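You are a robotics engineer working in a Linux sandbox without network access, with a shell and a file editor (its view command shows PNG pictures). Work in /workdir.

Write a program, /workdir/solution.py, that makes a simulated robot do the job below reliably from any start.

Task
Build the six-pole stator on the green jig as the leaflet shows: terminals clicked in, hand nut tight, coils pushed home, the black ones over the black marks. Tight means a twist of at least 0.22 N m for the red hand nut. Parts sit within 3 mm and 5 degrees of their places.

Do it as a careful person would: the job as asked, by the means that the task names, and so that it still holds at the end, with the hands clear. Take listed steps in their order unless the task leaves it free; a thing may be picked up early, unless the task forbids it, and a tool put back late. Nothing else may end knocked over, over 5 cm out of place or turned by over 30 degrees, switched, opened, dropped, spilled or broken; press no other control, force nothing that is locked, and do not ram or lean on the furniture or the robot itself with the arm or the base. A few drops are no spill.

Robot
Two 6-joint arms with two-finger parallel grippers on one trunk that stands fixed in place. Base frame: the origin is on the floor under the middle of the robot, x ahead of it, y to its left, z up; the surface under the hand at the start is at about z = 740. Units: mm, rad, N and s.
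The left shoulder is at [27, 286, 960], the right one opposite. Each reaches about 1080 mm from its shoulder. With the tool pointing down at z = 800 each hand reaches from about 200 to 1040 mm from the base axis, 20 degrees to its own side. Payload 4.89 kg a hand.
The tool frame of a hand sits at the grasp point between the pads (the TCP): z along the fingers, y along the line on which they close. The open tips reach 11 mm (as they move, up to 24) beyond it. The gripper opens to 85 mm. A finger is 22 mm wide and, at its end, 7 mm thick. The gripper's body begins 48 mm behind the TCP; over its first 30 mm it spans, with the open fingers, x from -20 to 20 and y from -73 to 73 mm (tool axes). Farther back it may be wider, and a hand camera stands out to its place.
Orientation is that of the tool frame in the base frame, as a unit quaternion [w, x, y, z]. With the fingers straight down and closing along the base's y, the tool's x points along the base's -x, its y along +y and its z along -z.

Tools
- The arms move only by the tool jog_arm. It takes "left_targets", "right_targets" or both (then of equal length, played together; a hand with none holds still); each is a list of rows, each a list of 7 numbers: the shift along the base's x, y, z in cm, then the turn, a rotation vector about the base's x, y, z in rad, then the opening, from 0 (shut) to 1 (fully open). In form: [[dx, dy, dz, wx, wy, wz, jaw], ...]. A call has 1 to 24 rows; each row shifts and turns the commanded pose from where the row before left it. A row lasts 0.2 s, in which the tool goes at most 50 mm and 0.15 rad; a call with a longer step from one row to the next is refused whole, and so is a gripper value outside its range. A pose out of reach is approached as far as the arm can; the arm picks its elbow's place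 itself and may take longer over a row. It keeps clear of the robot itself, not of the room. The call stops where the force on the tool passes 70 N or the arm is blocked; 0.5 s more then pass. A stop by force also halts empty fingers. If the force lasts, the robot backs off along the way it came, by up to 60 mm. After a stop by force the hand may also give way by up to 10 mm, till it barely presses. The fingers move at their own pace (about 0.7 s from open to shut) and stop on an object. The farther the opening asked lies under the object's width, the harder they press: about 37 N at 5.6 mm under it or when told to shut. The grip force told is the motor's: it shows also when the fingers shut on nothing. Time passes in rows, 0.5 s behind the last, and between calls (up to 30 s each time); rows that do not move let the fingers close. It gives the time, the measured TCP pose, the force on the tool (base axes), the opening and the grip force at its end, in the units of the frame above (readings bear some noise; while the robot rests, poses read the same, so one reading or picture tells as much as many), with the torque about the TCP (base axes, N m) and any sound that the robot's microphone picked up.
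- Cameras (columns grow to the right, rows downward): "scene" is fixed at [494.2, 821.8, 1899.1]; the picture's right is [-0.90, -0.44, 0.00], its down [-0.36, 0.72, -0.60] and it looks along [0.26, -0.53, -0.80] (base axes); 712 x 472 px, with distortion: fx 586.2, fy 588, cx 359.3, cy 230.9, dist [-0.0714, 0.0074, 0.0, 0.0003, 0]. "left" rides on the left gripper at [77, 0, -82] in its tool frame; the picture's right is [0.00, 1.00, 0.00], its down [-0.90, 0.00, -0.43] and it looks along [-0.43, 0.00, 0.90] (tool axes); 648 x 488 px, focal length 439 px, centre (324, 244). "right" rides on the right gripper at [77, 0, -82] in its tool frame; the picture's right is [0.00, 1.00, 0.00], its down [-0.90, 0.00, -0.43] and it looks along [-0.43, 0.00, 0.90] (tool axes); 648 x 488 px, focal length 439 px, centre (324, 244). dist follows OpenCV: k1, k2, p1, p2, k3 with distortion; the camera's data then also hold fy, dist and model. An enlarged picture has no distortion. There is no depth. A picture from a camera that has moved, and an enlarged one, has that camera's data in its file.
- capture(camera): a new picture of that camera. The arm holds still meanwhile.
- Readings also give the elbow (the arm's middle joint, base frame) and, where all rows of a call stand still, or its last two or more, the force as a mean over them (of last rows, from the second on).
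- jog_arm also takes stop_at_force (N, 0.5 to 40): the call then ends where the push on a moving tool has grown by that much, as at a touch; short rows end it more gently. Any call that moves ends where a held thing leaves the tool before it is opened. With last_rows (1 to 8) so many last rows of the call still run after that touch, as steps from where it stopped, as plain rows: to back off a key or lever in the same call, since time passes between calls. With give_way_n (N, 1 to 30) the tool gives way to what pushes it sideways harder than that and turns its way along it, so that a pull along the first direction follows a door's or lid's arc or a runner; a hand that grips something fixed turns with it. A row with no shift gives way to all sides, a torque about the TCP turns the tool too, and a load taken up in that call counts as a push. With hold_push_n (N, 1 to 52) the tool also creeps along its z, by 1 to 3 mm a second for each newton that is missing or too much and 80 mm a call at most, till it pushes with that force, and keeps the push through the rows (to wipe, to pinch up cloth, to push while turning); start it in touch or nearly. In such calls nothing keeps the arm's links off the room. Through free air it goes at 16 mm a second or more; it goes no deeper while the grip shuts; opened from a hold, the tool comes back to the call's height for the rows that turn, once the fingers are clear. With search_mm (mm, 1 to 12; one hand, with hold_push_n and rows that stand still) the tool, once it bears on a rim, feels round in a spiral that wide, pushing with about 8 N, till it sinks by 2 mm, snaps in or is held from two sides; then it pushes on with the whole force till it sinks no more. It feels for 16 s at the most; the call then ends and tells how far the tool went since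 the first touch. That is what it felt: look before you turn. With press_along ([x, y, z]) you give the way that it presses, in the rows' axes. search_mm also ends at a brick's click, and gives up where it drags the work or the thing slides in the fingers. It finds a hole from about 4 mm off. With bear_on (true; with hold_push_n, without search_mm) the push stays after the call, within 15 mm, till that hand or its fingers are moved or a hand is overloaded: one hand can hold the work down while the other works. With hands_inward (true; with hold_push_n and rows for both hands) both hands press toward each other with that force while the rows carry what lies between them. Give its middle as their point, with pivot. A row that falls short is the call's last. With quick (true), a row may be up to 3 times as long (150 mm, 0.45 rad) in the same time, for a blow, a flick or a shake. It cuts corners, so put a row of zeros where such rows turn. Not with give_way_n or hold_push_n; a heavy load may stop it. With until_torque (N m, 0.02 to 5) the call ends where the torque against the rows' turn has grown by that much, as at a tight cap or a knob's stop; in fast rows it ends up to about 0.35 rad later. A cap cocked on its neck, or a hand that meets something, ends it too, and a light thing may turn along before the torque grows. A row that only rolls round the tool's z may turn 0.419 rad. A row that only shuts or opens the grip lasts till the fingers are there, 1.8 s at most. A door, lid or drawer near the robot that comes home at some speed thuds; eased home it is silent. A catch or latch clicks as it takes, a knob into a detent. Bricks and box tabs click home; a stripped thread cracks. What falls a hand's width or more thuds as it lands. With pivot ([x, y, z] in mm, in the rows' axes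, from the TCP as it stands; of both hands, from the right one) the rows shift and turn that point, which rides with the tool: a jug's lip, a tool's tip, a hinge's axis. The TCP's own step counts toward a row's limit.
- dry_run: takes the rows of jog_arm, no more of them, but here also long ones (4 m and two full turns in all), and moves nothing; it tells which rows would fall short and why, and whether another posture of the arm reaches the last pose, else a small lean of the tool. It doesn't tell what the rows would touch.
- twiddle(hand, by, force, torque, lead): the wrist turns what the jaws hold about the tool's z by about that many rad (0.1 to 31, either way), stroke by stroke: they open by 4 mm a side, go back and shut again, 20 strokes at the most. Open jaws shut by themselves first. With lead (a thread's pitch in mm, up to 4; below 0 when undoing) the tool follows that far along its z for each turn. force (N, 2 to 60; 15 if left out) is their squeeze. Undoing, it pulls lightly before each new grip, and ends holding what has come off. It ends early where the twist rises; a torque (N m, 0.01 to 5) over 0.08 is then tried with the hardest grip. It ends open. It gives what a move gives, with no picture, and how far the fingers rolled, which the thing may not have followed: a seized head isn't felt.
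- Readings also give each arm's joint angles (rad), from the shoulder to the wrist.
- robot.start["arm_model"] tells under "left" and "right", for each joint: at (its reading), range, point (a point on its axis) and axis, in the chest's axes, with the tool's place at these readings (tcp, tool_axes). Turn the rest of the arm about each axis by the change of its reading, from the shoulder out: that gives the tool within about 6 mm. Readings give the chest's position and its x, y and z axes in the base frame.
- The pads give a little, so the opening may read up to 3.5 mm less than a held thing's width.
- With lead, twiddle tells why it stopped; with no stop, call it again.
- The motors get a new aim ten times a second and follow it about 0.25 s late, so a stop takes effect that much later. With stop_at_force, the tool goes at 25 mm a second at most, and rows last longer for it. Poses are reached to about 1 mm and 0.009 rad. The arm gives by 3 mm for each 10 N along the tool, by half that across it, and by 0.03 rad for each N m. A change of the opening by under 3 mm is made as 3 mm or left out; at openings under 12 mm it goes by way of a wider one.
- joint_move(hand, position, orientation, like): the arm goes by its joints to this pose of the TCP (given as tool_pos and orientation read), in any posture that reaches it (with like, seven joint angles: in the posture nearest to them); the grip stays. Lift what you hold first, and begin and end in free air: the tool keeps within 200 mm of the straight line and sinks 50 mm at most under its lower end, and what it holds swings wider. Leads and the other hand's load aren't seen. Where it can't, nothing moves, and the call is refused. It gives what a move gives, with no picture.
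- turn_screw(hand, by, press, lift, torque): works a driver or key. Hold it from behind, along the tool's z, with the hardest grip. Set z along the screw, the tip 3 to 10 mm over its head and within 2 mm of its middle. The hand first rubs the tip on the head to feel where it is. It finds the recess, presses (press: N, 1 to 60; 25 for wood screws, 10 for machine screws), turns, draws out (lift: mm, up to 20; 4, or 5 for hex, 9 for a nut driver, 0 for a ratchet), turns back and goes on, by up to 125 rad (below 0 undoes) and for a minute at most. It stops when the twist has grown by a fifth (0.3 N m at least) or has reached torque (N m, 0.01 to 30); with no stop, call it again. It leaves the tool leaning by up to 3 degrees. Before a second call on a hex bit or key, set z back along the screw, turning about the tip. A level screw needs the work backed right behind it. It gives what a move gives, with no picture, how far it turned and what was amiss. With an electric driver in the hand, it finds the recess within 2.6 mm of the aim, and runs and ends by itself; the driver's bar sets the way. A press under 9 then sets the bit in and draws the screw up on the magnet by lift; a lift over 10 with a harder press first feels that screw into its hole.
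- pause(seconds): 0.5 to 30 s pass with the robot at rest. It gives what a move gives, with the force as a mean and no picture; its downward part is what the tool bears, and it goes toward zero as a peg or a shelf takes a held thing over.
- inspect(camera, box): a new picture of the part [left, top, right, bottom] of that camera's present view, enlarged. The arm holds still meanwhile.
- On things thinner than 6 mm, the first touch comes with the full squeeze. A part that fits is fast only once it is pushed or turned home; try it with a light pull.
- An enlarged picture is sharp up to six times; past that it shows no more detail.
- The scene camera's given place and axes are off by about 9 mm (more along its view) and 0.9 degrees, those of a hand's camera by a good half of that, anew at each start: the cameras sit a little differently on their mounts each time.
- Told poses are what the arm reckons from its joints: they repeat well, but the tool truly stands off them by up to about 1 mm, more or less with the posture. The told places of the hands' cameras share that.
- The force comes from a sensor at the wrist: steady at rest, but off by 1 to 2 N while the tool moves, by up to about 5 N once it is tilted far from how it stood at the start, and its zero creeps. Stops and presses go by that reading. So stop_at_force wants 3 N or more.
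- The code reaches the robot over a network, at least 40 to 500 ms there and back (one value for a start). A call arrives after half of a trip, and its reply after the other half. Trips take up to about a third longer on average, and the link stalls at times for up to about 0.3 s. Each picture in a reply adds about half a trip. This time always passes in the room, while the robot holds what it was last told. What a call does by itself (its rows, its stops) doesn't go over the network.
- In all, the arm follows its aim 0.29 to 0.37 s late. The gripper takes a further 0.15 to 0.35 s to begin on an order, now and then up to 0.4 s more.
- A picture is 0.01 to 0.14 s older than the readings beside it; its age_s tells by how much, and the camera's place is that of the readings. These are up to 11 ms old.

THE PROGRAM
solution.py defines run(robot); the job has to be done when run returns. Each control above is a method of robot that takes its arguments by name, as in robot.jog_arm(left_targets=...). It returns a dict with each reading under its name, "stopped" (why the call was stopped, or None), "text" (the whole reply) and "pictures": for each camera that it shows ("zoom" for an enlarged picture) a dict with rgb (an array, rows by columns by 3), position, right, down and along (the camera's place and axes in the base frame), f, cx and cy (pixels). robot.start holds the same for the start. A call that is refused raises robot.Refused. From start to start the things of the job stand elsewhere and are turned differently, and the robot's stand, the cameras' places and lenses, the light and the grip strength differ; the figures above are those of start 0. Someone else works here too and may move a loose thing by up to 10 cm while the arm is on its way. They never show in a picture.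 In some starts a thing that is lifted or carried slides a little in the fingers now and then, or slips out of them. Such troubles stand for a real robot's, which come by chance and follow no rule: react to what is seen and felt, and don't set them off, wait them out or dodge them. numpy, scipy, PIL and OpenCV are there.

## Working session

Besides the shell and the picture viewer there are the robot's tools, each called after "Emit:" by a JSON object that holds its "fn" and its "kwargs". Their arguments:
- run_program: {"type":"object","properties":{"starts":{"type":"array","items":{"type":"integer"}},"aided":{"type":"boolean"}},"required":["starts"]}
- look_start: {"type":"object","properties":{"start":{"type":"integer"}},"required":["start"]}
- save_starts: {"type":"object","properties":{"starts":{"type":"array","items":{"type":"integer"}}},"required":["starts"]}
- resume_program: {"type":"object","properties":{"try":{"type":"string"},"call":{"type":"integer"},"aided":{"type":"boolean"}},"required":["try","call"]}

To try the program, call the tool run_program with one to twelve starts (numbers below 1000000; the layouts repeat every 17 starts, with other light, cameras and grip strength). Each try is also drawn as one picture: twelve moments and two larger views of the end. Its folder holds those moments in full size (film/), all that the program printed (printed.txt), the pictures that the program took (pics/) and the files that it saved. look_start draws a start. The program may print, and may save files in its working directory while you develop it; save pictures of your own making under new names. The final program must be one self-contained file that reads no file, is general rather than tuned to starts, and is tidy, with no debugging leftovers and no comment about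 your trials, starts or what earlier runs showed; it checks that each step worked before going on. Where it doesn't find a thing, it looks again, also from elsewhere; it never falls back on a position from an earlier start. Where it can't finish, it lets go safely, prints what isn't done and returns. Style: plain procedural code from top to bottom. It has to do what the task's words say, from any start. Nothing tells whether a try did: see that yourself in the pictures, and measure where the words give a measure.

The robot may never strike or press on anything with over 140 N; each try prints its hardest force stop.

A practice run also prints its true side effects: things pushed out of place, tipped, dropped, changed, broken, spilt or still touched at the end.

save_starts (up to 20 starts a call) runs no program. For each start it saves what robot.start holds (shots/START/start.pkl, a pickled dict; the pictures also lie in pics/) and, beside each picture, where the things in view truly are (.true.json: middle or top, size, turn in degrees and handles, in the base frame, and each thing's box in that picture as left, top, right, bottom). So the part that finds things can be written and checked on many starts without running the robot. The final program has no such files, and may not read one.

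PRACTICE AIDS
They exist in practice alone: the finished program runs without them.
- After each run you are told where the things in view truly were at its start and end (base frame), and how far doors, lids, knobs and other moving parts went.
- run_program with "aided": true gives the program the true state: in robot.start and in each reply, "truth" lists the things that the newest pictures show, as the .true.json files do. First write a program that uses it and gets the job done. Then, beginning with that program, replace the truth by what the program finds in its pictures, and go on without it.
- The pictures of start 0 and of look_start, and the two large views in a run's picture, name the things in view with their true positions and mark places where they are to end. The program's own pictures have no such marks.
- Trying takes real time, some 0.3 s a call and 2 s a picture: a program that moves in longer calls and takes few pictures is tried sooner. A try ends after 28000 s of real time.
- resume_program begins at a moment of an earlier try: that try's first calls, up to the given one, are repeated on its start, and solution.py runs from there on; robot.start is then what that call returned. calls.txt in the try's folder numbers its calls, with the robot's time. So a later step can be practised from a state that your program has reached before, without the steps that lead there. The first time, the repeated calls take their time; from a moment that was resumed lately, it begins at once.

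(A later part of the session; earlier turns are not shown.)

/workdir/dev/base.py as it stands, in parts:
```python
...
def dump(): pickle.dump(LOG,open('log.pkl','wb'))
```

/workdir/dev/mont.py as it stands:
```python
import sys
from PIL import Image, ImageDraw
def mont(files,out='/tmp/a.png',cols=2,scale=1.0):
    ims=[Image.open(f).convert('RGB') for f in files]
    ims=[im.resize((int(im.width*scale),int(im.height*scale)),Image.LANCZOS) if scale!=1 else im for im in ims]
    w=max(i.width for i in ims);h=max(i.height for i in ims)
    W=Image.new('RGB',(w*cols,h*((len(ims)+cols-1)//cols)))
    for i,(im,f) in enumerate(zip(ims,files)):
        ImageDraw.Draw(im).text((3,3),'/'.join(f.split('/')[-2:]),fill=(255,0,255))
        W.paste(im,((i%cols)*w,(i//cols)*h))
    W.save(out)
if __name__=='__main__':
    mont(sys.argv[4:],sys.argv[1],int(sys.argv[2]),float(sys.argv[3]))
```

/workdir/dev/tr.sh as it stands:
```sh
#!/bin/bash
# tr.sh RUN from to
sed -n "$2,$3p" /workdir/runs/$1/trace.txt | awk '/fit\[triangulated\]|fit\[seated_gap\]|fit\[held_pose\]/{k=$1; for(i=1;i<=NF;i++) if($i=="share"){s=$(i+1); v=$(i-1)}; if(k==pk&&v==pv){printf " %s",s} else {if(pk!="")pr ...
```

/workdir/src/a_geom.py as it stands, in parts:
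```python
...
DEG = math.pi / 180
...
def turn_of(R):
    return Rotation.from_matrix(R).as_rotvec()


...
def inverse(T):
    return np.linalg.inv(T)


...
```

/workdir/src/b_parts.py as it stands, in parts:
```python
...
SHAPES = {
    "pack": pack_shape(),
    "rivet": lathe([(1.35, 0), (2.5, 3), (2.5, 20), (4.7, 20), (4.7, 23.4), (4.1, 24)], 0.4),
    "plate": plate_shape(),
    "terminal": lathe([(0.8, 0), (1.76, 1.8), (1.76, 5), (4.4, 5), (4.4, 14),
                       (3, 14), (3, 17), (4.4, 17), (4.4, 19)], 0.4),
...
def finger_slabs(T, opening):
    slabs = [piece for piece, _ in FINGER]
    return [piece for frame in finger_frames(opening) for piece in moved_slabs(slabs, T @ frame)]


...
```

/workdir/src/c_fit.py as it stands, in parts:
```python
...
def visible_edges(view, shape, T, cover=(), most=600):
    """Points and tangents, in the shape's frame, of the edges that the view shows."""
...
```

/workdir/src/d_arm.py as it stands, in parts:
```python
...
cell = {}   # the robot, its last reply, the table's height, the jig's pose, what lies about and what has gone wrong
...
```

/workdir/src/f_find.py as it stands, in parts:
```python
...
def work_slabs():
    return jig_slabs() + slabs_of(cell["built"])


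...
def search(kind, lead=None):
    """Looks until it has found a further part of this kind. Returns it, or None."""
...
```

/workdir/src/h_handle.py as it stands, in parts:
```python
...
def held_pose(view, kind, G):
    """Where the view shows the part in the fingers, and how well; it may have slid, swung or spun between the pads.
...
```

```bash
cd /workdir; python3 dev/sum.py runs/046_start*/ | grep -v "stops so far" | grep -v "build pl/" | grep -v "seated_gap (1\." | cut -c1-150 | head -120
```

```text
== runs/046_start90/ The stator is built.
 L361 [7:terminal] #242 jog_arm right pos[614.3, -11.1, 819.7] open 0.0 row 14 right: the held thing left the tool
 L363 [7:terminal] < hand_over False cpu0
 L364 [7:terminal] > search terminal [615.44  -1.24 803.17] t=619.0 call=243
 L803 [12:black coil] #455 jog_arm left pos[665.6, -82.0, 804.3] open 17.2 row 7 left: the held thing left the tool
 L806 [12:black coil] < pick_up False cpu0
 L807 [12:black coil] > search black coil [666.   -80.48 784.88] t=1319.9 call=458
== runs/046_start91/ The stator is built.
 L377 [7:terminal] < pick_up False cpu0
 L378 [7:terminal] > search terminal [591.34 -59.59 745.45] t=573.3 call=257
 L471 [8:terminal] ! plan <terminal [878.1   4.  745.5] up[ 1.  0. -0.] s1.00 rise-0.01> rel [107.   5. -36.] shift pl/0305.pkl
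 L988 [15:copper coil] #610 jog_arm left pos[590.3, -60.5, 804.5] open 16.3 row 7 left: the held thing left the tool
 L991 [15:copper coil] < pick_up False cpu0
 L992 [15:copper coil] > search copper coil [591.68 -60.86 784.94] t=1584.1 call=613
== runs/046_start92/ The stator is built.
 L49 [0:pack] #69 jog_arm left pos[820.3, 434.4, 809.2] open 54.4 row 5 left: the held thing left the tool
 L52 [0:pack] < slide_in False cpu0
 L53 [0:pack] > search pack [820.02 435.51 789.52] t=165.9 call=70
 L1147 [16:copper coil] #642 jog_arm left pos[746.4, 191.5, 848.3] open 16.3 row 12 left: the held thing left the tool
 L1150 [16:copper coil] < slide_in False cpu0
 L1151 [16:copper coil] > search copper coil [746.5  192.82 828.47] t=1628.9 call=643
 L1158 [16:copper coil] < stray_on_work <copper coil [708.8 153.9 750.5] up[ 1.  0. -0.] s1.00 rise-0.27> cpu41
== runs/046_start93/ The stator is built.
 L50 [0:pack] #70 jog_arm left pos[769.9, 235.0, 811.2] open 54.4 row 8 left: the held thing left the tool
 L53 [0:pack] < slide_in False cpu0
 L54 [0:pack] > search pack [769.16 235.86 791.54] t=192.4 call=71
 L138 [2:pack] > search pack t=340.6 call=125
 L686 [8:terminal] < seated_gap None cpu0
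 L693 [8:terminal] < seated_gap None cpu0
 L700 [8:terminal] < seated_gap None cpu0
 L707 [8:terminal] < seated_gap None cpu0
 L714 [8:terminal] < seated_gap None cpu0
 L715 [8:terminal] < finish False cpu1
 L716 [8:terminal] > search terminal [768.91 101.03 780.46] t=1015.4 call=379
 L726 [8:terminal] < stray_on_work <terminal [779.  121.  804.3] up[ 1.  0. -0.] s1.00 rise0.00> cpu17
 L736 [8:terminal] ! plan <terminal [779.  121.  804.3] up[ 1.  0. -0.] s1.00 rise0.00> rel [10. 20. 24.] shift pl/0391.pkl
== runs/046_start94/ The stator is built.
 L629 [10:collar] < pick_up False cpu0
 L630 [10:collar] > search collar [ 454.64 -159.83  750.8 ] t=863.1 call=388
 L904 [14:copper coil] #523 jog_arm right pos[716.4, -325.3, 804.1] open 16.7 row 7 right: the held thing left the tool
 L907 [14:copper coil] < pick_up False cpu0
 L908 [14:copper coil] > search copper coil [ 716.76 -326.77  784.42] t=1336.4 call=526
== runs/046_start95/ The stator is built.
 L132 [2:pack] #118 jog_arm left pos[808.1, 222.1, 874.7] open 54.4 row 7 left: the held thing left the tool
 L135 [2:pack] < slide_in False cpu0
 L136 [2:pack] > search pack [809.17 221.84 854.92] t=323.7 call=119
 L146 [2:pack] < stray_on_work <pack [815.3 253.1 750.9] up[0.13 0.08 0.99] s1.00 rise0.15> cpu59
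 L153 [2:pack] #134 jog_arm left pos[815.2, 256.3, 771.9] open 54.4 row 1 left: the held thing left the tool
 L156 [2:pack] < pick_up False cpu0
 L157 [2:pack] > search pack [816.49 252.81 752.52] t=400.1 call=137
 L166 [2:pack] < stray_on_work <pack [822.3 255.3 750.8] up[0.13 0.08 0.99] s1.00 rise-0.00> cpu67
 L178 [2:pack] #155 jog_arm left pos[819.9, 208.0, 870.8] open 54.4 row 5 left: the held thing left the tool
 L181 [2:pack] < slide_in False cpu0
 L182 [2:pack] > search pack [820.69 206.1  851.35] t=479.3 call=156
 L192 [2:pack] < stray_on_work <pack [811.1 244.2 751.9] up[0.15 0.08 0.98] s1.00 rise0.34> cpu65
 L285 [4:rivet] #223 jog_arm left pos[835.8, -1.2, 834.6] open 0.0 row 5 left: the held thing left the tool
 L288 [4:rivet] < slide_in False cpu0
 L289 [4:rivet] > search rivet [841.32  -3.73 815.4 ] t=690.3 call=224
 L482 [7:terminal] < pick_up False cpu0
 L483 [7:terminal] > search terminal [906.22 251.94 745.57] t=987.9 call=337
 L564 [7:terminal] #380 jog_arm left pos[738.1, 76.8, 828.8] open 0.0 row 13 left: the held thing left the tool
 L567 [7:terminal] < slide_in False cpu0
 L568 [7:terminal] > search terminal [739.45  68.33 810.89] t=1109.2 call=381
 L578 [7:terminal] < stray_on_work <terminal [736.2  51.3 745.6] up[ 1.  0. -0.] s1.00 rise-0.15> cpu14
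== runs/046_start96/ The stator is built.
 L922 [14:copper coil] #518 jog_arm left pos[823.4, 63.1, 829.6] open 17.1 row 19 left: the held thing left the tool
 L925 [14:copper coil] < slide_in False cpu0
 L926 [14:copper coil] > search copper coil [823.1   63.62 809.41] t=1592.0 call=519
== runs/046_start97/ The stator is built.
 L713 [12:black coil] < pick_up False cpu0
 L714 [12:black coil] > search black coil [773.34 -21.66 755.59] t=1147.6 call=427
 L724 [12:black coil] < stray_on_work <black coil [679.1 -28.6 755.6] up[0. 0. 1.] s1.00 rise0.22> cpu37
 L953 [15:copper coil] < seated_gap None cpu0
== runs/046_start98/ The stator is built.
 L129 [2:pack] #117 jog_arm left pos[790.2, 294.5, 795.4] open 54.2 row 5 left: the held thing left the tool
 L132 [2:pack] < pick_up False cpu0
 L133 [2:pack] > search pack [788.66 294.53 775.91] t=267.3 call=120
 L719 [12:black coil] #443 jog_arm right pos[670.5, -17.1, 898.1] open 17.1 row 12 right: the held thing left the tool
 L722 [12:black coil] < slide_in False cpu0
 L730 [12:black coil] < seated_gap None cpu0
 L737 [12:black coil] < seated_gap None cpu0
 L745 [12:black coil] < seated_gap None cpu0
 L752 [12:black coil] < seated_gap None cpu0
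 L753 [12:black coil] < finish False cpu1
 L754 [12:black coil] > search black coil [668.47 -17.33 878.75] t=1165.8 call=457
 L764 [12:black coil] < stray_on_work <black coil [685.4 -40.4 755.6] up[0. 0. 1.] s1.00 rise-0.10> cpu42
 L958 [16:copper coil] < pick_up False cpu0
 L959 [16:copper coil] > search copper coil [ 420.6  -217.22  755.62] t=1501.9 call=590
 L977 [16:copper coil] #604 jog_arm right pos[547.6, 3.8, 828.7] open 16.8 row 20 right: the held thing left the tool
 L980 [16:copper coil] < slide_in False cpu0
 L981 [16:copper coil] > search copper coil [547.2    1.68 809.46] t=1539.1 call=605
 L985 [16:copper coil] < examine None cpu4
 L992 [16:copper coil] < stray_on_work <copper coil [499.  141.3 754.6] up[-0.  1.  0.] s1.00 rise-0.13> cpu34
== runs/046_start99/ The stator is built.
 L488 [9:terminal] ! plan <terminal [636.3 133.  746.8] up[ 0.99  0.   -0.15] s1.00 rise-2.37> rel [-34.  83. -34.] shift pl/0318
 L646 [11:nut] < pick_up False cpu0
 L647 [11:nut] > search nut [829.56  32.47 751.56] t=992.1 call=406
```

```bash
cd /workdir; dev/tr.sh 046_start93 640 686 190; grep -n "def slide_in" -A200 src/i_build.py | head -5; cat src/i_build.py
```

```text
   fit[held_pose] v137 0.64 0.54 0.89 0.61
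   held v137 terminal 0.80 slid [-1.3  0.   0.7] [-0.1  2.   0. ]
   fit[seat_in] plate v137 share 0.94 moved [-0.56  0.41  0.74] [ 0.  0. -0.]
   #360 left {'sf': 6.0} pos[778.0, 117.7, 840.8] F[0.1, 0.2, -0.2] open 8.8 g33.0  
   fit[held_pose] v138 0.76 0.73 0.78 0.76 0.70 0.80 0.76 0.67 0.68 0.64 0.61 0.49 0.76 0.69 0.69 0.66 0.90 0.96 0.91 0.80
   held v138 terminal 0.84 slid [ 9.1 -0.1  9. ] [ -0.1 -40.7  -0.1]
   fit[seat_in] plate v138 share 0.90 moved [-0.47  0.34  0.68] [ 0. -0. -0.]
   #362 left {'sf': 6.0} pos[789.2, 124.1, 842.6] F[-0.1, 0.4, 0.4] open 8.8 g32.9  
   fit[held_pose] v139 0.94 0.93
   held v139 terminal 0.94 slid [ 0.1  0.  -0.2] [0. 0. 0.]
   fit[seat_in] plate v139 share 0.91 moved [-0.01  0.76  1.06] [-0.   0.  -0.1]
  < line_up [789.08 125.36 833.87] r[  36.7 -137.5   12.6] cpu5
  #364 left {'sf': 3.0} pos[789.9, 124.7, 833.3] F[-0.1, 0.5, 0.6] open 8.8 g33.3  
  #365 left {'sf': 26.0} pos[790.6, 124.8, 826.6] F[1.6, 1.4, 6.1] open 8.8 g33.0  
 < slide_in True cpu5
 #366 left {} pos[790.6, 124.8, 826.6] F[-0.2, 0.3, 0.7] open 21.6 g0.1  
   fit[seat_in] plate v140 share 0.95 moved [-0.5   0.57  0.81] [-0.   0.   0.5]
   fit[seated_gap] v140 0.24 0.49 0.47 0.48
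  < seated_gap None cpu0
109:def slide_in(step, hold):
110-    """Lines the held part up and slides it on, anew if it catches. Returns whether it got there, still held."""
111-    for _ in range(3):
112-        seated = line_up(step, hold)
113-        if seated is None:


# ----------------------------------------------------------------------------
# Building. A step gives a part's seat in the jig's frame, the way in the seat's
# frame from which it comes, and at what distances it is let go and first meets
# the work.
# ----------------------------------------------------------------------------

NUT_TORQUE, NUT_LEAD = 0.3, 1.25

# The spots about the aim at which a terminal's pin feels for its hole.
DABS = [radius * way for radius, step in ((0, 180), (1.3, 60), (0, 360), (2.5, 30)) for way in headings(0, step)]

# For pressing a part down on its seat: the fingers' opening and the force.
PRESSES = {"pack": (62.0, 10.0), "rivet": (0.0, 12.0), "plate": (38.0, 10.0), "terminal": (0.0, 30.0),
           "collar": (14.0, 10.0)}


def steps():
    def step(kind, seat, release, entry, way=Z):
        return dict(kind=kind, seat=seat, release=release, entry=entry, way=way)

    def coil(kind, angle):
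        return step(kind, spin(angle * DEG) @ pose((38, 0, STACK_TOP / 2)), 7.0, 25.0, X)

    return ([step("pack", pose(k * PACK_HEIGHT * Z), 2.0, MANDREL_TOP - k * PACK_HEIGHT) for k in range(3)]
            + [step("rivet", pose(hole + (STACK_TOP - 20) * Z), 9.0, 20.0) for hole in RIVET_HOLES]
            + [step("plate", pose(STACK_TOP * Z), 0.0, MANDREL_TOP - STACK_TOP)]
            + [step("terminal", pose(hole + (PLATE_TOP - 5) * Z), 0.0, 5.0) for hole in TERMINAL_HOLES]
            + [step("collar", pose(PLATE_TOP * Z), 6.0, STUD_TOP - PLATE_TOP),
               step("nut", pose(COLLAR_TOP * Z), STUD_TOP - COLLAR_TOP - 2, STUD_TOP - COLLAR_TOP)]
            + [coil("black coil", angle) for angle in (0, 180)]
            + [coil("copper coil", angle) for angle in (60, 120, 240, 300)])


def seat_in(view, step, cover):
    """The step's seat as this view shows the work that is to take the part."""
    taker = {"rivet": "pack", "terminal": "plate", "black coil": "pack", "copper coil": "pack"}.get(step["kind"])
    base = [part for part in cell["built"] if part["kind"] == taker][-1:]
    shape, T = (SHAPES[taker], base[0]["T"]) if base else (JIG, cell["jig"])
    cover = cover + slabs_of([part for part in cell["built"] if not base or part is not base[0]])
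    cover += jig_slabs() if base else []
    spread = (1.0, 1.0, 0.5, 0.002, 0.002, 0.02 if base else 0.005)
    found, share = fit([view], shape, T, spread, (1.6, 1.0, 0.6, 0.4, 0.3), cover)
    return (found @ inverse(T) if share > 0.4 else np.eye(4)) @ cell["jig"] @ step["seat"]


def line_up(step, hold):
    """Brings the part just before its seat, by looking at both. Returns the tool's pose for the seated part."""
    hand, kind = hold["hand"], step["kind"]
    variant = pose(-step["way"] * step["release"]) @ inverse(cell["jig"] @ step["seat"]) @ hold["T"]
    before = pose(step["way"] * (step["entry"] + 4.0))
    seat, G = cell["jig"] @ step["seat"], hold["grip"]["G"]
    arrived = travel(hand, within_reach(hand, lifted(seat @ before @ variant @ G)))
    G = true_grip(hold) if arrived and holding(hold) else None
    if G is None:
        return None
    sync(hand)
    for attempt in range(4):
        target = seat @ before @ variant @ G
        if not reachable(hand, target, 0.995):
            return None
        rise = max(0.0, arms[hand]["aim"][2, 3] - target[2, 3]) if attempt == 0 else 0.0
        if feel_to(hand, [shifted(target, rise * Z), target], 6.0, 5.0) > 3.0 or not holding(hold):
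            return None
        view = look(hand, place(seat, MIDDLES[kind] + step["way"] * step["entry"] * 0.7), max(SIZES[kind] + 12, 34))
        T, share = held_pose(view, kind, G)
        if share < 0.45:
            return None
        G = inverse(T) @ view["tool"]
        seat = seat_in(view, step, slabs_of([dict(kind=kind, T=T)]))
        sync(hand)
        miss = inverse(seat @ before @ variant) @ T
        aside = np.linalg.norm(np.cross(miss[:3, 3], variant[:3, :3].T @ step["way"]))
        if aside < 1.2 and gap(miss, np.eye(4))[1] < 2.5 * DEG:
            break
    return seat @ variant @ G


def way_of(step):
    return (cell["jig"] @ step["seat"])[:3, :3] @ step["way"]


def click_in(hold, seated):
    """Dabs a terminal's pin about the aim until it sinks into its hole, then pushes hard. Returns whether it is in."""
    hand, touches = hold["hand"], []
    for spot in DABS:
        T = seated @ pose(spot)
        touches.append(feel_to(hand, [shifted(T, 7 * Z), T], 3.0, 0.6))
        if not holding(hold):
            break
        if touches[-1] < max(2.0, np.median(touches) - 2.5):
            return feel_to(hand, [shifted(T, -9 * Z)], 26.0, 1.2) > 1.5
        move_by(hand, 3.5 * Z)
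    return False


def push_on(step, hold, seated):
    """Moves the held part on to where it can be let go; a tight coil firmly. Returns whether it got there."""
    hand, kind, way = hold["hand"], step["kind"], way_of(step)
    beyond, force = {"plate": (2.0, 6.0), "nut": (4.0, 4.0)}.get(kind, (0.0, 8.0))
    goal = shifted(seated, way * (step["release"] - beyond))
    short = feel_to(hand, [shifted(seated, way * (step["entry"] + 1.0)), goal], force, 1.2) - beyond
    if "coil" in kind and 1.5 <= short < 15.0 and holding(hold):
        short = feel_to(hand, [shifted(goal, -2 * way)], 34.0, 1.2) - 8.0
    return short < (2.5 if kind == "nut" else 1.5)


def slide_in(step, hold):
    """Lines the held part up and slides it on, anew if it catches. Returns whether it got there, still held."""
    for _ in range(3):
        seated = line_up(step, hold)
        if seated is None:
            return False
        there = click_in(hold, seated) if step["kind"] == "terminal" else push_on(step, hold, seated)
        if there or not holding(hold):
            return holding(hold)
        jog(hold["hand"], [shifted(seated, way_of(step) * (step["entry"] + 4.0))], step=4.0)
    return False


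def seated_gap(hand, step):
    """How far the part is short of its seat and how askew, as the hand's camera sees it; None if it doesn't show."""
    kind, nominal = step["kind"], cell["jig"] @ step["seat"]
    view = look(hand, place(nominal, MIDDLES[kind]), max(SIZES[kind] + 12, 34))
    seat = seat_in(view, step, slabs_of([dict(kind=kind, T=nominal)]))
    cover = slabs_of([part for part in cell["built"] if not np.allclose(part["T"], nominal)]) + jig_slabs()
    turns = spins(360) if kind != "nut" else [spin(a * DEG) for a in range(0, 60, 4)]
    guesses = [seat @ pose(step["way"] * d) @ S for d in np.arange(0, step["entry"], 1.5) for S in turns]
    spread = (*(0.3 + 1.2 * step["way"]), 0.02, 0.02, 0.03)
    results = seek(view, SHAPES[kind], guesses, 0.3, 0.4, cover)[:3]
    T, share = best_of(fit([view], SHAPES[kind], T, spread, (1.0, 0.6, 0.4, 0.3), cover, seat[:3, :3])
                       for T in guesses[:1] + [T for _, T in results])
    short = (T - seat)[:3, 3] @ way_of(step)
    askew = math.acos(min(1.0, (T[:3, :3] @ step["way"]) @ (seat[:3, :3] @ step["way"])))
    return (short, askew) if share > 0.66 and short > -2.0 else None


def look_at_seat(hand, step):
    """Like seated_gap, from where this hand is, if one is given, and then from other sides until the part shows."""
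    part = dict(kind=step["kind"], T=cell["jig"] @ step["seat"])
    seen = hand and seated_gap(hand, step)
    for hand, lean, swing in (("left", 0.1, 0.0), ("right", 0.1, 0.0), ("left", 0.4, 1.5), ("left", 0.4, -1.5)):
        T = None if seen else viewing_pose(hand, middle_of(part), 210, 0.0, lean, swing)
        if T is not None and travel(hand, T, FULL_OPENING):
            seen = seated_gap(hand, step)
    return seen


def twist(hand, sense):
    """Turns the nut on (1) or off (-1) until the turning ends by itself. Returns why it did, or ""."""
    arms[hand]["hold"] = None
    torque = NUT_TORQUE if sense > 0 else 1.0
    for _ in range(5):
        take_in(cell["robot"].twiddle(hand=hand, by=31 * sense, lead=NUT_LEAD * sense, torque=torque))
        sync(hand)
        arms[hand]["opening"] = opening_of(hand)
        if cell["reply"]["stopped"]:
            break
    return cell["reply"]["stopped"] or ""


def screw_on(step, hold):
    """Runs the nut down the stud and makes it tight. If it doesn't end up so, takes it off again and returns False."""
    tight = "torque asked" in twist(hold["hand"], 1)
    seen = tight and seated_gap(hold["hand"], step)
    if tight and (not seen or seen[0] < 2.0):
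        return True
    twist(hold["hand"], -1)
    if lift(hold):
        cell["lead"] = None
    return False


def take_stance(stances, opening, back):
    """Takes a hand to this far back from the roomiest of these poses at the work. Returns both, or None twice."""
    def worth(option):
        room = clearance(surroundings()[0], place(option[1], gripper_points(opening)), 3.0)
        return room - 0.3 * abs(posture(*option)[1]) + (option[0] == "left")

    options = [(hand, T) for hand in HANDS for T in stances if reachable(hand, T) and reachable(hand, shifted(T, back))]
    hand, T = max(options, key=worth, default=(None, None))
    return (hand, T) if hand and travel(hand, shifted(T, back), opening) else (None, None)


def square_stack():
    """Pinches a pole of the loose stack, so that the packs lie flush when the nut clamps them."""
    stances = [cell["jig"] @ S @ pose((42, 0, tip_reach(11) - 2), DOWN) @ R for S in spins(60) for R in spins(180)]
    hand, T = take_stance(stances, 23.0, HOVER * Z)
    if hand:
        if feel_to(hand, [T], step=2.0) < 2.0:
            set_opening(hand, 4.0)
            set_opening(hand, 23.0)
        move_by(hand, HOVER * Z)
        sync(hand)


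def press_home(step, short, harder=0.0):
    """Pushes a coil along its pole, fingers astride the pole, or another part down. Returns the hand or None."""
    kind, seat, way = step["kind"], cell["jig"] @ step["seat"], way_of(step)
    if "coil" in kind:
        opening, force, stances = 16.0, 32.0, [pose((21, 0, tip_reach(16) - 4), DOWN) @ S for S in spins(180)]
    else:
        opening, force = PRESSES[kind]
        above = pose((0, 0, POINTS[kind][:, 2].max() + tip_reach(opening)), DOWN)
        stances = [spin(a * DEG) @ above for a in range(30, 390, 60 if kind == "pack" else 30)]
    hand, T = take_stance([seat @ G for G in stances], opening, way * (short + 6))
    if hand:
        feel_to(hand, [shifted(T, -way * (force + harder) * 0.5)], force + harder, 1.2)
        jog(hand, [shifted(T, way * 4)], step=1.5)
        move_by(hand, (HOVER + 10) * Z)
        sync(hand)
    return hand


def finish(step, hand, home=True):
    """Looks whether the part sits, and presses it if it doesn't, or isn't known to be home. Returns whether it sits."""
    kind = step["kind"]
    for pressed in range(3):
        seen = look_at_seat(hand, step)
        if not seen:
            return False
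        short, askew = seen
        home = cell["snapped"] or pressed == 2 if kind == "terminal" else home or pressed
        lenient = pressed == 2 or kind in ("rivet", "nut")
        if home and short < (2.3 if lenient else 1.2) and askew < (4.5 if lenient else 2.5) * DEG:
            return True
        hand = pressed < 2 and kind != "nut" and press_home(step, max(short, 1.0 if home else 3.0), 8.0 * pressed)
        if not hand:
            return False


def seat_part(step, hold):
    """Brings the held part into its seat and makes it fast. Returns whether it sits."""
    hand, kind = hold["hand"], step["kind"]
    if not slide_in(step, hold):
        if arms[hand]["hold"]:
            cell["failed"].append(hold["T"] @ hold["grip"]["G"])
            return False
        fell_in = kind != "nut" and math.dist(cell["lead"][:2], (cell["jig"] @ step["seat"])[:2, 3]) < 35
        return fell_in and finish(step, None, "coil" not in kind)
    cell["lead"] = cell["jig"][:3, 3]
    if kind == "nut" and not screw_on(step, hold):
        return False
    let_go(hold)
    if "coil" in kind:
        hand = press_home(step, step["release"] + 6) or hand
    return finish(step, hand)


def try_step(step):
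    """Finds a part for the step and builds it in, or moves it to where that can be done.

    Returns whether it sits, or None if there is no such part to be found.
    """
    part = find_part(step["kind"])
    if part is None:
        return None
    use, how = plan(part, step)
    if use is None:
        part["share"] = 0.6
    elif use == "nudge":
        nudge(part, how)
    elif pick_up(part, how[0]):
        if use == "build":
            return (len(how) == 2 or hand_over(*how)) and seat_part(step, how[-1])
        set_down(how[1])
    return False


def do_step(step):
    """Tries the step anew after any mishap, as long as a part is to be found. Returns whether the part sits."""
    cell.update(record=views_of_work(), failed=[], snapped=False)
    for _ in range(14):
        try:
            done = try_step(step)
        except cell["robot"].Refused:
            done = False
        free_hands()
        if done:
            T = cell["jig"] @ step["seat"]
            cell["built"].append(dict(kind=step["kind"], T=T, step=step, snapped=cell["snapped"]))
            cell["lead"] = None
        if done or done is None:
            return bool(done)
    return False


def undo_step(sides):
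    """Takes the last part off the work and sets it down with one of these sides up. Returns whether it is off."""
    part = dict(cell["built"].pop(), rise=0.0)
    cell["failed"] = []
    for _ in range(3):
        holds = best_shift(part, surroundings(), sides)
        if holds and pick_up(part, holds[0]):
            set_down(holds[1])
            free_hands()
            return True
        if not look_at_seat(None, part["step"]):
            return True
    cell["built"].append(part)
    return False


def build():
    """Does the steps in their order, as far as it gets, and then checks the coils, which sit loosely, once more.

    The plate looks the same from both sides. If the first terminal won't click, the plate is upside down: it is
    taken off again and stood on its edge, leaning so that it comes to lie on its other face.
    """
    to_do, turn_overs = steps(), 0
    while len(cell["built"]) < len(to_do):
        step = to_do[len(cell["built"])]
        if step["kind"] == "nut":
            square_stack()
        if not do_step(step):
            return
        upside_down = step["kind"] == "terminal" and not cell["snapped"] and cell["built"][-2]["kind"] == "plate"
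        if upside_down and turn_overs < 3 and undo_step(SET_DOWN["terminal"]):
            undo_step([unit([0, side, -0.45]) for side in (1, -1)])
            turn_overs += 1
    for coil in [part for part in cell["built"] if "coil" in part["kind"]]:
        if not finish(coil["step"], None):
            cell["built"] = [part for part in cell["built"] if part is not coil]
            do_step(coil["step"])


def left_over():
    """What isn't done, in words."""
    missing = collections.Counter(step["kind"] for step in steps())
    missing -= collections.Counter(part["kind"] for part in cell["built"])
    return ([f"{count} x {kind} not fitted" for kind, count in missing.items()]
            + ["a terminal not clicked in" for part in cell["built"]
               if part["kind"] == "terminal" and not part["snapped"]])


def run(robot):
    set_up(robot)
    try:
        if locate_jig():
            survey()
            build()
        else:
            print("The jig wasn't found.")
    except robot.Refused as refusal:
        print(f"A call was refused: {refusal}")
        free_hands()
    for hand in HANDS:
        park(hand)
    print("Not done: " + "; ".join(left_over()) if left_over() else "The stator is built.")
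```

```bash
cd /workdir; dev/tr.sh 046_start93 612 641 190; python3 dev/mont.py /tmp/m.png 3 0.66 runs/046_start93/ov/13[5-9].jpg runs/046_start93/ov/140.jpg
```

```text
   fit[held_pose] v136 0.76 0.73 0.76 0.79 0.77 0.74 0.70 0.62 0.65
    held v136 terminal 0.77 slid [-0.6  0.3  0.5] [ 0.2  0.2 -0. ]
   < true_grip [-0.62 -0.34 35.72] r[  0.  179.8   0.4] cpu1
   #358 left {'sf': 6.0} pos[780.7, 118.0, 840.4] F[-0.1, 0.3, 0.3] open 8.8 g32.7  
   fit[held_pose] v137 0.74 0.80 0.76 0.78 0.74 0.70 0.80 0.69 0.62 0.59 0.72 0.73 0.72 0.64 0.61 0.63 0.64 0.54
```

View /tmp/m.png

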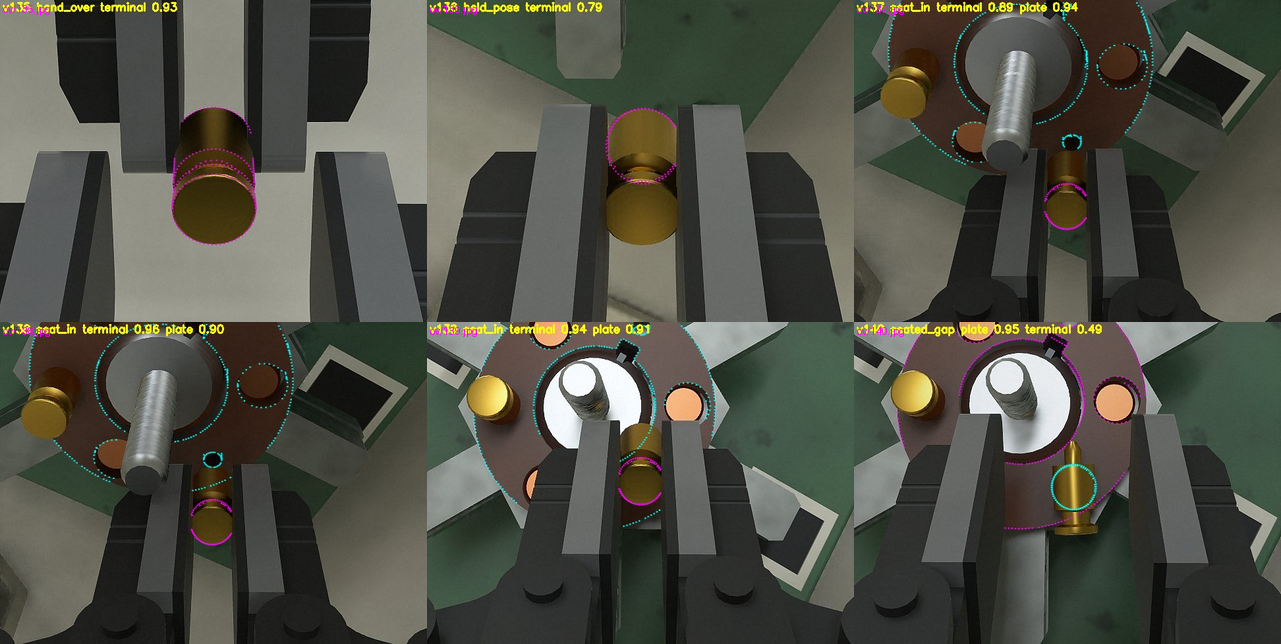

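```bash
cd /workdir; cat src/h_handle.py
```

```text
# ----------------------------------------------------------------------------
# Picking up, handing over and setting down. A hold names a hand, a kind of part
# and its pose T, the grip, and the opening and the way back that this needs.
# ----------------------------------------------------------------------------

def holding(hold):
    width = hold["grip"]["width"]
    return arms[hold["hand"]]["hold"] is not None and width - 5.5 < opening_of(hold["hand"]) < width + 3


def grasp(hold):
    arms[hold["hand"]]["hold"] = hold
    set_opening(hold["hand"], hold["grip"]["width"] - 10)
    return holding(hold)


def release(hand, opening):
    arms[hand]["hold"] = None
    set_opening(hand, opening)


def feel_to(hand, waypoints, force=5.0, step=1.5):
    """Moves slowly until it feels this force. Returns how far it stays short of the last waypoint."""
    way = unit((waypoints[-1] - (waypoints[-2] if len(waypoints) > 1 else arms[hand]["aim"]))[:3, 3])
    jog(hand, waypoints, step=step, stop_at_force=force)
    return (waypoints[-1] - tool_pose(hand))[:3, 3] @ way


def last_look(hand, kind, T):
    """The part's pose as the hand sees it from close by, unless the work hides it; None if it has gone."""
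    view = look(hand, place(T, MIDDLES[kind]), SIZES[kind] + 6)
    sync(hand)
    if in_sight(dict(kind=kind, T=T), eye_of(view)) < 0.5:
        return T
    T, share = best_of(fit([view], SHAPES[kind], T, (2, 2, 0.3, 0.003, 0.003, 0.05), reach, cover_slabs())
                       for reach in ((0.9, 0.6, 0.4, 0.3), (2.0, 1.2, 0.7, 0.4, 0.3)))
    return T if share > 0.5 else None


def let_go(hold):
    release(hold["hand"], hold["opening"])
    move_by(hold["hand"], hold["back"])
    sync(hold["hand"])


def lift(hold):
    """Grips what lies between the fingers and lifts it. Lets go of it, where it was, if that fails."""
    hand, start = hold["hand"], arms[hold["hand"]]["aim"]
    if grasp(hold) and feel_to(hand, [shifted(start, hold["back"])], 15.0, 5.0) < 5 and holding(hold):
        return True
    if arms[hand]["hold"] and gap(start, arms[hand]["aim"])[0] > 1:
        feel_to(hand, [start], step=2.0)
    let_go(hold)
    return False


def pick_up(part, hold):
    """Comes down on the part, grips and lifts it. Returns whether the hand holds it."""
    hand, G, back = hold["hand"], hold["grip"]["G"], hold["back"]
    T = shifted(hold["T"], 0.5 * part["rise"] * Z)
    forget(part)
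    cell["lead"] = middle_of(part)
    cell["failed"].append(T @ G)
    T = last_look(hand, part["kind"], T) if travel(hand, shifted(T @ G, back), hold["opening"]) else None
    if T is None:
        return False
    short = feel_to(hand, [shifted(T @ G, 0.75 * back), T @ G], step=2.0)
    if short > 2.5:
        let_go(hold)
        return False
    if cell["reply"]["stopped"]:
        move_by(hand, 0.8 * unit(back))
    if not lift(hold):
        return False
    cell.update(lead=None, failed=cell["failed"][:-1])
    return True


def nudge(part, push):
    """Pushes a part, which can't be gripped where it lies, with the fingertips."""
    hand, T, back = push["hand"], push["T"], push["back"]
    forget(part)
    cell["lead"] = middle_of(part) + push["push"]
    cell["failed"].append(T)
    if travel(hand, shifted(T, back), push["opening"]):
        if feel_to(hand, [T], 4.0, 2.0) < 4:
            feel_to(hand, [shifted(arms[hand]["aim"], push["push"] + 0.5 * Z)], 10.0, 2.0)
        feel_to(hand, [shifted(arms[hand]["aim"], back)], 15.0, 5.0)


def held_pose(view, kind, G):
    """Where the view shows the part in the fingers, and how well; it may have slid, swung or spun between the pads.

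    One view tells little of the depth, so a pose counts less the more it is turned, or lies across the pads, from the
    expected one.
    """
    def fitted(start, reach):
        spread = (2.0, 0.4, 1.5, 0.02, 0.08, 0.03)
        P, share = fit([view], SHAPES[kind], start, spread, reach, work_slabs(), view["tool"][:3, :3])
        across = (inverse(view["tool"]) @ P @ inverse(T) @ pads)[0, 3]
        return P, share - 0.012 * max(0.0, abs(across) - 2) - 0.12 * gap(P, T)[1]

    T, fine = view["tool"] @ inverse(G), (0.9, 0.6, 0.4, 0.3)
    pads = view["tool"] @ pose((0, 0, tip_reach(opening_of(view["hand"])) - 3))
    best = best_of(fitted(T, reach) for reach in (fine, (2.0, 1.2, *fine[1:])))
    if kind == "plate" and best[1] < 0.85:
        best = best_of([best] + [fitted(T @ spin(a * DEG), (1.6, *fine)) for a in range(-33, 34, 6)])
    for enough, span, slides, swings in ((0.88, 3, range(-6, 4), [0]), (0.85, 12, range(0, 16), [0]),
                                         (0.8, 12, range(0, 14, 2), range(-50, 51, 4))):
        if best[1] < enough:
            guesses = [pads @ pose((0, 0, z), turn(a * DEG * Y)) @ inverse(pads) @ T for a in swings for z in slides]
            results = seek(view, SHAPES[kind], guesses, span, min(0.45, SIZES[kind] / 25), work_slabs(), pads[:3, 2])
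            rival = best_of(fitted(P, fine) for _, P in results[:6])
            best = rival if rival[1] > best[1] + 0.06 else best
    return best


def true_grip(hold):
    """Looks at the part in the fingers. Returns the grip as it is, or None if the part doesn't show there."""
    hand, kind, G = hold["hand"], hold["kind"], hold["grip"]["G"]
    view = look(hand, place(tool_pose(hand) @ inverse(G), MIDDLES[kind]), SIZES[kind] + 8)
    T, share = held_pose(view, kind, G)
    return inverse(T) @ view["tool"] if share > 0.5 else None


def set_down(hold):
    """Carries the part to the hold's pose on the table and lets it go, unless it is lost on the way."""
    hand, G = hold["hand"], hold["grip"]["G"]
    if not travel(hand, shifted(hold["T"] @ G, HOVER * Z)) or not arms[hand]["hold"]:
        return
    seen = true_grip(hold)
    T = hold["T"] @ G
    if seen is not None and gap(seen, G)[1] < 0.3 and reachable(hand, hold["T"] @ seen):
        T = hold["T"] @ seen
    sync(hand)
    feel_to(hand, [shifted(T, (HOVER - 8) * Z), shifted(T, (-1.0 if seen is not None else -8.0) * Z)], 4.0, 2.0)
    if arms[hand]["hold"]:
        let_go(hold)
        cell["parts"].append(dict(kind=hold["kind"], T=hold["T"], share=1.01))


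def free_hand(hand):
    """Sets down what the hand holds: on a side on which it rests or else as it hangs in the upright hand."""
    kind, grip, spot = arms[hand]["hold"]["kind"], arms[hand]["hold"]["grip"], free_spot(None)
    for up in SET_DOWN[kind] + [Z]:
        end = best_hold(hand, kind, grip, set_down_poses(kind, up, spot), surroundings(None, -3.0), 67)
        if end:
            set_down(end)
        if not arms[hand]["hold"]:
            return
    if travel(hand, pose(spot + 100 * Z, DOWN)):
        feel_to(hand, [pose(spot + 15 * Z, DOWN)], 4.0, 2.5)
        release(hand, opening_of(hand) + 13)
        move_by(hand, HOVER * Z)
        cell["lead"] = spot


def free_hands():
    for hand in HANDS:
        if arms[hand]["hold"]:
            free_hand(hand)


def hand_over(give, meeting, take):
    """Passes the part from one hand to the other. Returns whether the other has it."""
    giver, taker, kind = give["hand"], take["hand"], give["kind"]
    T, G = meeting["T"], meeting["grip"]["G"]
    arrived = travel(giver, T @ give["grip"]["G"])
    held = true_grip(give) if arrived and holding(give) else None
    if held is None:
        return False
    T = tool_pose(giver) @ inverse(held)
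    if not travel(taker, T @ G @ pose((0, 0, -60)), take["grip"]["width"] + 12) or not holding(give):
        return False
    fingers = finger_slabs(tool_pose(giver), opening_of(giver))
    for distance in (24, 10):
        jog(taker, [T @ G @ pose((0, 0, -distance))], step=10.0, rest=2)
        view = look(taker, place(T, MIDDLES[kind]), 18)
        guesses = [P for _, P in seek(view, SHAPES[kind], [T], 4, 0.3, fingers, T[:3, 2])]
        T, share = best_of(fit([view], SHAPES[kind], P, (1.5, 1.5, 1.5, 0.02, 0.02, 0.02), cover=fingers)
                           for P in guesses + [T])
        sync(taker)
    taken = share > 0.5 and holding(give) and feel_to(taker, [T @ G @ pose((0, 0, -6)), T @ G]) < 2.0
    taken = taken and grasp(take)
    if taken:
        release(giver, give["grip"]["width"] + 10)
        move_by(giver, -50 * tool_pose(giver)[:3, 2])
    else:
        release(taker, take["grip"]["width"] + 12)
        move_by(taker, -60 * tool_pose(taker)[:3, 2])
    return taken
```

```bash
cd /workdir; sed -n 80,140p dev/dbg.py; cat dev/t_held2.py | head -60; cat dev/cmp_held.py | head -40; ls dev/hard | head; grep -h "held v" runs/04[4-6]_start*/trace.txt runs/039_start*/trace.txt | awk '{print $3}' | sort | uniq -c
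```

```text
        if not cell['built']:
            for p in cell['parts']: _p('known',_s(p))
        return _do(step)
    globals()['do_step']=do_step
    _add=globals()['add_fixture']
    def add_fixture(shape,T):
        n=[k for k in('JIG','LEAFLET','RACK','PEDESTAL','WALL') if globals()[k] is shape][0]; _D.setdefault('fix',[]).append((n,T)); _p('fixture',n,_ps(T)); _add(shape,T)
    globals()['add_fixture']=add_fixture
    if 'RESUME' in globals():
        st=_pk.loads(RESUME)
        def _set_up(robot):
            cell.update(robot=robot,reply=robot.start,parts=st['parts'],fixtures=[],built=st['built'],table=st['table'],jig=st['jig'],snapped=False,lead=None,failed=[],record=[])
            arms.update(st['arms']); _D['calls']=st['calls']
            for n,T in st['fix']: add_fixture(globals()[n],T)
            if 'pictures' not in robot.start or 'left' not in robot.start['pictures']: robot.start['pictures']={h:robot.capture(camera=h)['pictures'][h] for h in HANDS}
            cell['reply']=robot.pause(seconds=0.5)
        _steps=steps
        globals().update(set_up=_set_up,locate_jig=lambda:True,survey=lambda:None,steps=lambda:_steps()[:globals().get('UNTIL',99)])
    _run(robot)
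_strays_in=strays_in
def strays_in(pairs,kind):
    keep=lambda v:{k:v[k] for k in('rgb','f','centre','hand','tool','T','id')}
    _os.makedirs('stray',exist_ok=True)
    _pk.dump(dict(kind=kind,views=[keep(v) for v,_ in pairs],before=[keep(v) for _,v in pairs],jig=cell['jig'],table=cell['table'],built=cell['built'],parts=cell['parts'],fix=_D.get('fix'),arms=arms),open(f"stray/{pairs[0][0]['id']:03d}.pkl",'wb'))
    r=_strays_in(pairs,kind); _p('strays',pairs[0][0]['id'],[(place(T,MIDDLES[kind])-cell['jig'][:3,3]).round() for T in r]); return r
_plan=plan
def plan(part,step):
    r=_plan(part,step)
    if math.dist(middle_of(part)[:2],cell['jig'][:2,3])<120 or r[0] not in('build','shift'):
        _os.makedirs('pl',exist_ok=True); _p('! plan',_s(part),'rel',(middle_of(part)-cell['jig'][:3,3]).round(),r[0],f"pl/{_D['calls']:04d}.pkl")
        _pk.dump(dict(part=part,jig=cell['jig'],table=cell['table'],built=cell['built'],parts=[p for p in cell['parts'] if p is not part],fix=_D.get('fix'),arms=arms,failed=cell['failed']),open(f"pl/{_D['calls']:04d}.pkl",'wb'))
    return r
_held_pose=held_pose
def held_pose(view,kind,G):
    r=_held_pose(view,kind,G); _os.makedirs('held',exist_ok=True)
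    if r[1]<0.85 or view['id']%4==0:
        _pk.dump(dict(view={k:view[k] for k in('rgb','f','centre','hand','tool','T','id')},kind=kind,G=G,opening=opening_of(view['hand']),jig=cell['jig'],table=cell['table'],built=cell['built']),open(f"held/{view['id']:03d}.pkl",'wb'))
    _p(f"held v{view['id']} {kind} {r[1]:.2f} slid",(inverse(view['tool'])@r[0]@G)[:3,3].round(1),(turn_of((inverse(view['tool'])@r[0]@G)[:3,:3])/DEG).round(1))
    return r
exec(open('/workdir/dev/lg.py').read())
np.set_printoptions(precision=1,suppress=True,linewidth=170)
out={}
fs=sorted(glob.glob('/workdir/runs/*/held/*.pkl'))[int(sys.argv[2])::2]
for f in fs:
    d=pickle.load(open(f,'rb')); v=d['view']; v['fingers']=finger_slabs(v['tool'],d['opening'])
    cell.update(jig=d['jig'],table=d['table'],built=d['built'],reply={v['hand']+'_opening':d['opening']})
    T,share=held_pose(v,d['kind'],d['G']); D=inverse(v['tool'])@T@d['G']
    out[f]=(d['kind'],share,D[:3,3],turn_of(D[:3,:3])/DEG,T)
pickle.dump(out,open(f'/tmp/held_{sys.argv[1]}_{sys.argv[2]}.pkl','wb'))
import pickle,numpy as np
np.set_printoptions(precision=1,suppress=True)
L=lambda n:{**pickle.load(open(f'/tmp/held_{n}_0.pkl','rb')),**pickle.load(open(f'/tmp/held_{n}_1.pkl','rb'))}
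a,b=L('old'),L('new')
for f in sorted(a):
    if np.abs(a[f][2]-b[f][2]).max()>0.6 or abs(a[f][2][0])>3: print(f[14:],a[f][0],f'{a[f][1]:.2f}',a[f][2],a[f][3],'->',f'{b[f][1]:.2f}',b[f][2],b[f][3])
015_start10_53.pkl
015_start10_56.pkl
028_start17_43.pkl
028_start17_46.pkl
028_start17_47.pkl
028_start17_49.pkl
028_start17_50.pkl
028_start23_43.pkl
    190 black
     79 collar
    364 copper
     92 nut
    242 pack
    107 plate
    242 rivet
    427 terminal
```

```bash
cd /workdir; cat > dev/heldstat.py <<'EOF'
import re,sys,glob,numpy as np
from collections import Counter
c=Counter()
for d in sys.argv[1:]:
    for i,l in enumerate(open(d+'/trace.txt')):
        m=re.search(r'held v(\d+) (.*) ([\d.-]+) slid \[(.*)\] \[(.*)\]',l)
        if m:
            t=np.array(m[4].split(),float); r=np.array(m[5].split(),float); c[m[2]]+=1
            if np.linalg.norm(r)>5 or np.linalg.norm(t)>3.0 or float(m[3])<0.7: print(d.split('/')[1],'L',i,'v',m[1],m[2],m[3],t,r)
print(c)
EOF
python3 dev/heldstat.py runs/039_start* runs/04[4-6]_start*
```

```text
039_start53 L 309 v 92 plate 0.89 [-1.9  0.2 -0.3] [ 0.3  6.  -0.5]
039_start58 L 509 v 123 terminal 0.69 [-0.2 -0.1  0.1] [ 0.  -0.1  0.2]
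039_start70 L 716 v 151 terminal 0.69 [-0.2 -0.2 -0.2] [ 0.   0.1 -0.6]
044_start71 L 809 v 197 copper coil 0.98 [0.  0.1 3.6] [ 0.1  0.  -0. ]
044_start74 L 346 v 97 plate 0.91 [-2.1  0.2  0. ] [ 0.1  7.3 -0. ]
044_start75 L 136 v 39 pack 0.75 [ 2.9 -0.2  0.1] [ -0.5 -10.8  -0. ]
044_start75 L 159 v 40 pack 0.69 [ 0.1 -0.  -0.2] [ 0.   0.2 -0. ]
044_start75 L 185 v 41 pack 0.69 [ 2.9 -0.2  0. ] [ -0.4 -10.7  -0. ]
045_start81 L 445 v 127 terminal 0.85 [-1.9 -0.2  3. ] [0.3 1.8 0. ]
045_start82 L 511 v 126 terminal 0.59 [ 1.7 -2.  -1.5] [0.1 0.2 0.6]
046_start90 L 502 v 118 terminal 0.68 [-0.4 -0.1  0.1] [-0.  -0.7 -0.2]
046_start91 L 827 v 185 black coil 0.91 [ 3.  -0.   8.8] [ 0.3 -6.1 -0.2]
046_start91 L 1030 v 225 copper coil 0.96 [-2.8 -0.  12.8] [ 0.2 11.5 -0.6]
046_start91 L 1093 v 235 copper coil 0.91 [ 5.5 -0.  13.1] [ 0.4 -4.5  0.1]
046_start93 L 666 v 138 terminal 0.84 [ 9.1 -0.1  9. ] [ -0.1 -40.7  -0.1]
046_start94 L 323 v 92 plate 0.89 [-0.3 -0.   0.5] [0.2 0.1 6.8]
046_start94 L 792 v 172 black coil 0.66 [-0.1 -0.   0. ] [-0.1 -0.2 -0.2]
046_start94 L 1120 v 234 copper coil 0.98 [0.6 0.  6.4] [ 0.   0.  -0.1]
046_start95 L 815 v 189 terminal 0.92 [-1.5  0.1  3.2] [0.2 2.4 0. ]
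046_start96 L 381 v 101 terminal 0.68 [-0.6 -0.   0.1] [-0.  -0.5  0.1]
046_start99 L 515 v 126 terminal 0.76 [-1.4 -2.   3.3] [ 0.4 -0.1  0.6]
Counter({'terminal': 427, 'copper coil': 364, 'pack': 242, 'rivet': 242, 'black coil': 190, 'plate': 107, 'nut': 92, 'collar': 79})
```

```bash
cd /workdir; python3 dev/heldstat.py $(dirname $(ls runs/0[1-3]*/trace.txt)) | grep -E "terminal|rivet|Counter" | awk '{print}' | cut -c1-120 | python3 -c "
import sys,re,numpy as np
for l in sys.stdin:
    m=re.search(r'\[(.*)\] \[(.*)\]',l)
    if not m or np.linalg.norm(np.array(m[2].split(),float))>4 or np.linalg.norm(np.array(m[1].split(),float))>3: print(l,end='')
"; ls runs/*/held/*.pkl | wc -l
```

```text
016_start2 L 460 v 121 terminal 0.87 [-2.6 -0.1  2.2] [-0.2  2.3  0. ]
017_start9 L 593 v 135 terminal 0.86 [10.   0.   7.2] [  0.  -40.7   0. ]
023_start4 L 1242 v 245 terminal 0.78 [-5.1  2.4 -0.2] [ 0.1  0.  -1.2]
027_start16 L 58 v 7 terminal 0.70 [-3.4 -0.7 -2.1] [-0.   1.4  0. ]
027_start16 L 81 v 8 terminal 0.75 [-11.1   0.1  10.4] [ 0.4  1.2 -0.1]
032_start27 L 584 v 133 terminal 0.85 [11.4  0.   5.2] [  0.1 -40.1   0.2]
033_start35 L 556 v 129 terminal 0.83 [-3.  -0.1  1.6] [-0.1  2.3  0. ]
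034_start47 L 464 v 120 terminal 0.80 [ 1.6 -0.1 -3.3] [ 0.   1.7 -0.4]
034_start48 L 399 v 110 terminal 0.80 [-2.3 -0.  -2.8] [-0.1  3.3  0. ]
035_start63 L 670 v 168 terminal 0.83 [ 0.9 -0.2 -3.2] [ 0.   1.6 -0.3]
037_start44 L 488 v 142 terminal 0.80 [ 1.   0.1 -3.2] [0.  1.2 0. ]
Counter({'terminal': 1101, 'copper coil': 803, 'rivet': 638, 'pack': 608, 'black coil': 526, 'plate': 252, 'nut': 225, '
1899
```

```bash
cd /workdir; cat > /tmp/t7.py <<'EOF'
exec(open('/workdir/dev/lg.py').read())
np.set_printoptions(precision=1,suppress=True,linewidth=170)
fs=sorted(glob.glob('/workdir/runs/*/held/*.pkl'))[int(sys.argv[1])::2]
out={}
for f in fs:
    d=pickle.load(open(f,'rb')); v=d['view']; v['fingers']=finger_slabs(v['tool'],d['opening'])
    cell.update(jig=d['jig'],table=d['table'],built=d['built'],reply={v['hand']+'_opening':d['opening']})
    T,share=held_pose(v,d['kind'],d['G']); D=inverse(v['tool'])@T@d['G']
    n=[len(visible_edges(v,SHAPES[d['kind']],P,work_slabs(),10000)[0]) for P in (v['tool']@inverse(d['G']),T)]
    out[f]=(d['kind'],share,D[:3,3],turn_of(D[:3,:3])/DEG,T)
    if n[1]<0.85*n[0] or np.linalg.norm(out[f][3])>8: print(f[14:],d['kind'],round(share,2),D[:3,3],out[f][3],n,flush=True)
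pickle.dump(out,open(f'/tmp/held_old_{sys.argv[1]}.pkl','wb'))
EOF
export OMP_NUM_THREADS=1 OPENBLAS_NUM_THREADS=1; (timeout 570 python3 /tmp/t7.py 0 > /tmp/h0.txt & timeout 570 python3 /tmp/t7.py 1 > /tmp/h1.txt; wait); sort /tmp/h0.txt /tmp/h1.txt; ls -la /tmp/held_old_*
```

```text
017_start12/held/236.pkl copper coil 0.93 [ 3.4  0.2 11.9] [ 1.5 -9.1 -0.3] [394, 480]
017_start9/held/136.pkl terminal 0.88 [-0.3  0.   0. ] [-0.   0.6 -0. ] [108, 84]
019_start7/held/016.pkl black coil 0.88 [ 2.2 -0.4 -0. ] [-0.8 10.4 -0.1] [390, 518]
044_start75/held/039.pkl pack 0.75 [ 2.9 -0.2  0.1] [ -0.5 -10.8  -0. ] [894, 832]
044_start75/held/041.pkl pack 0.69 [ 2.9 -0.2  0. ] [ -0.4 -10.7  -0. ] [894, 833]
046_start93/held/138.pkl terminal 0.84 [ 9.1 -0.1  9. ] [ -0.1 -40.7  -0.1] [154, 81]
-rw-r--r-- 1 agent agent 356858 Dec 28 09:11 /tmp/held_old_0.pkl
-rw-r--r-- 1 agent agent 356525 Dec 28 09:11 /tmp/held_old_1.pkl
```

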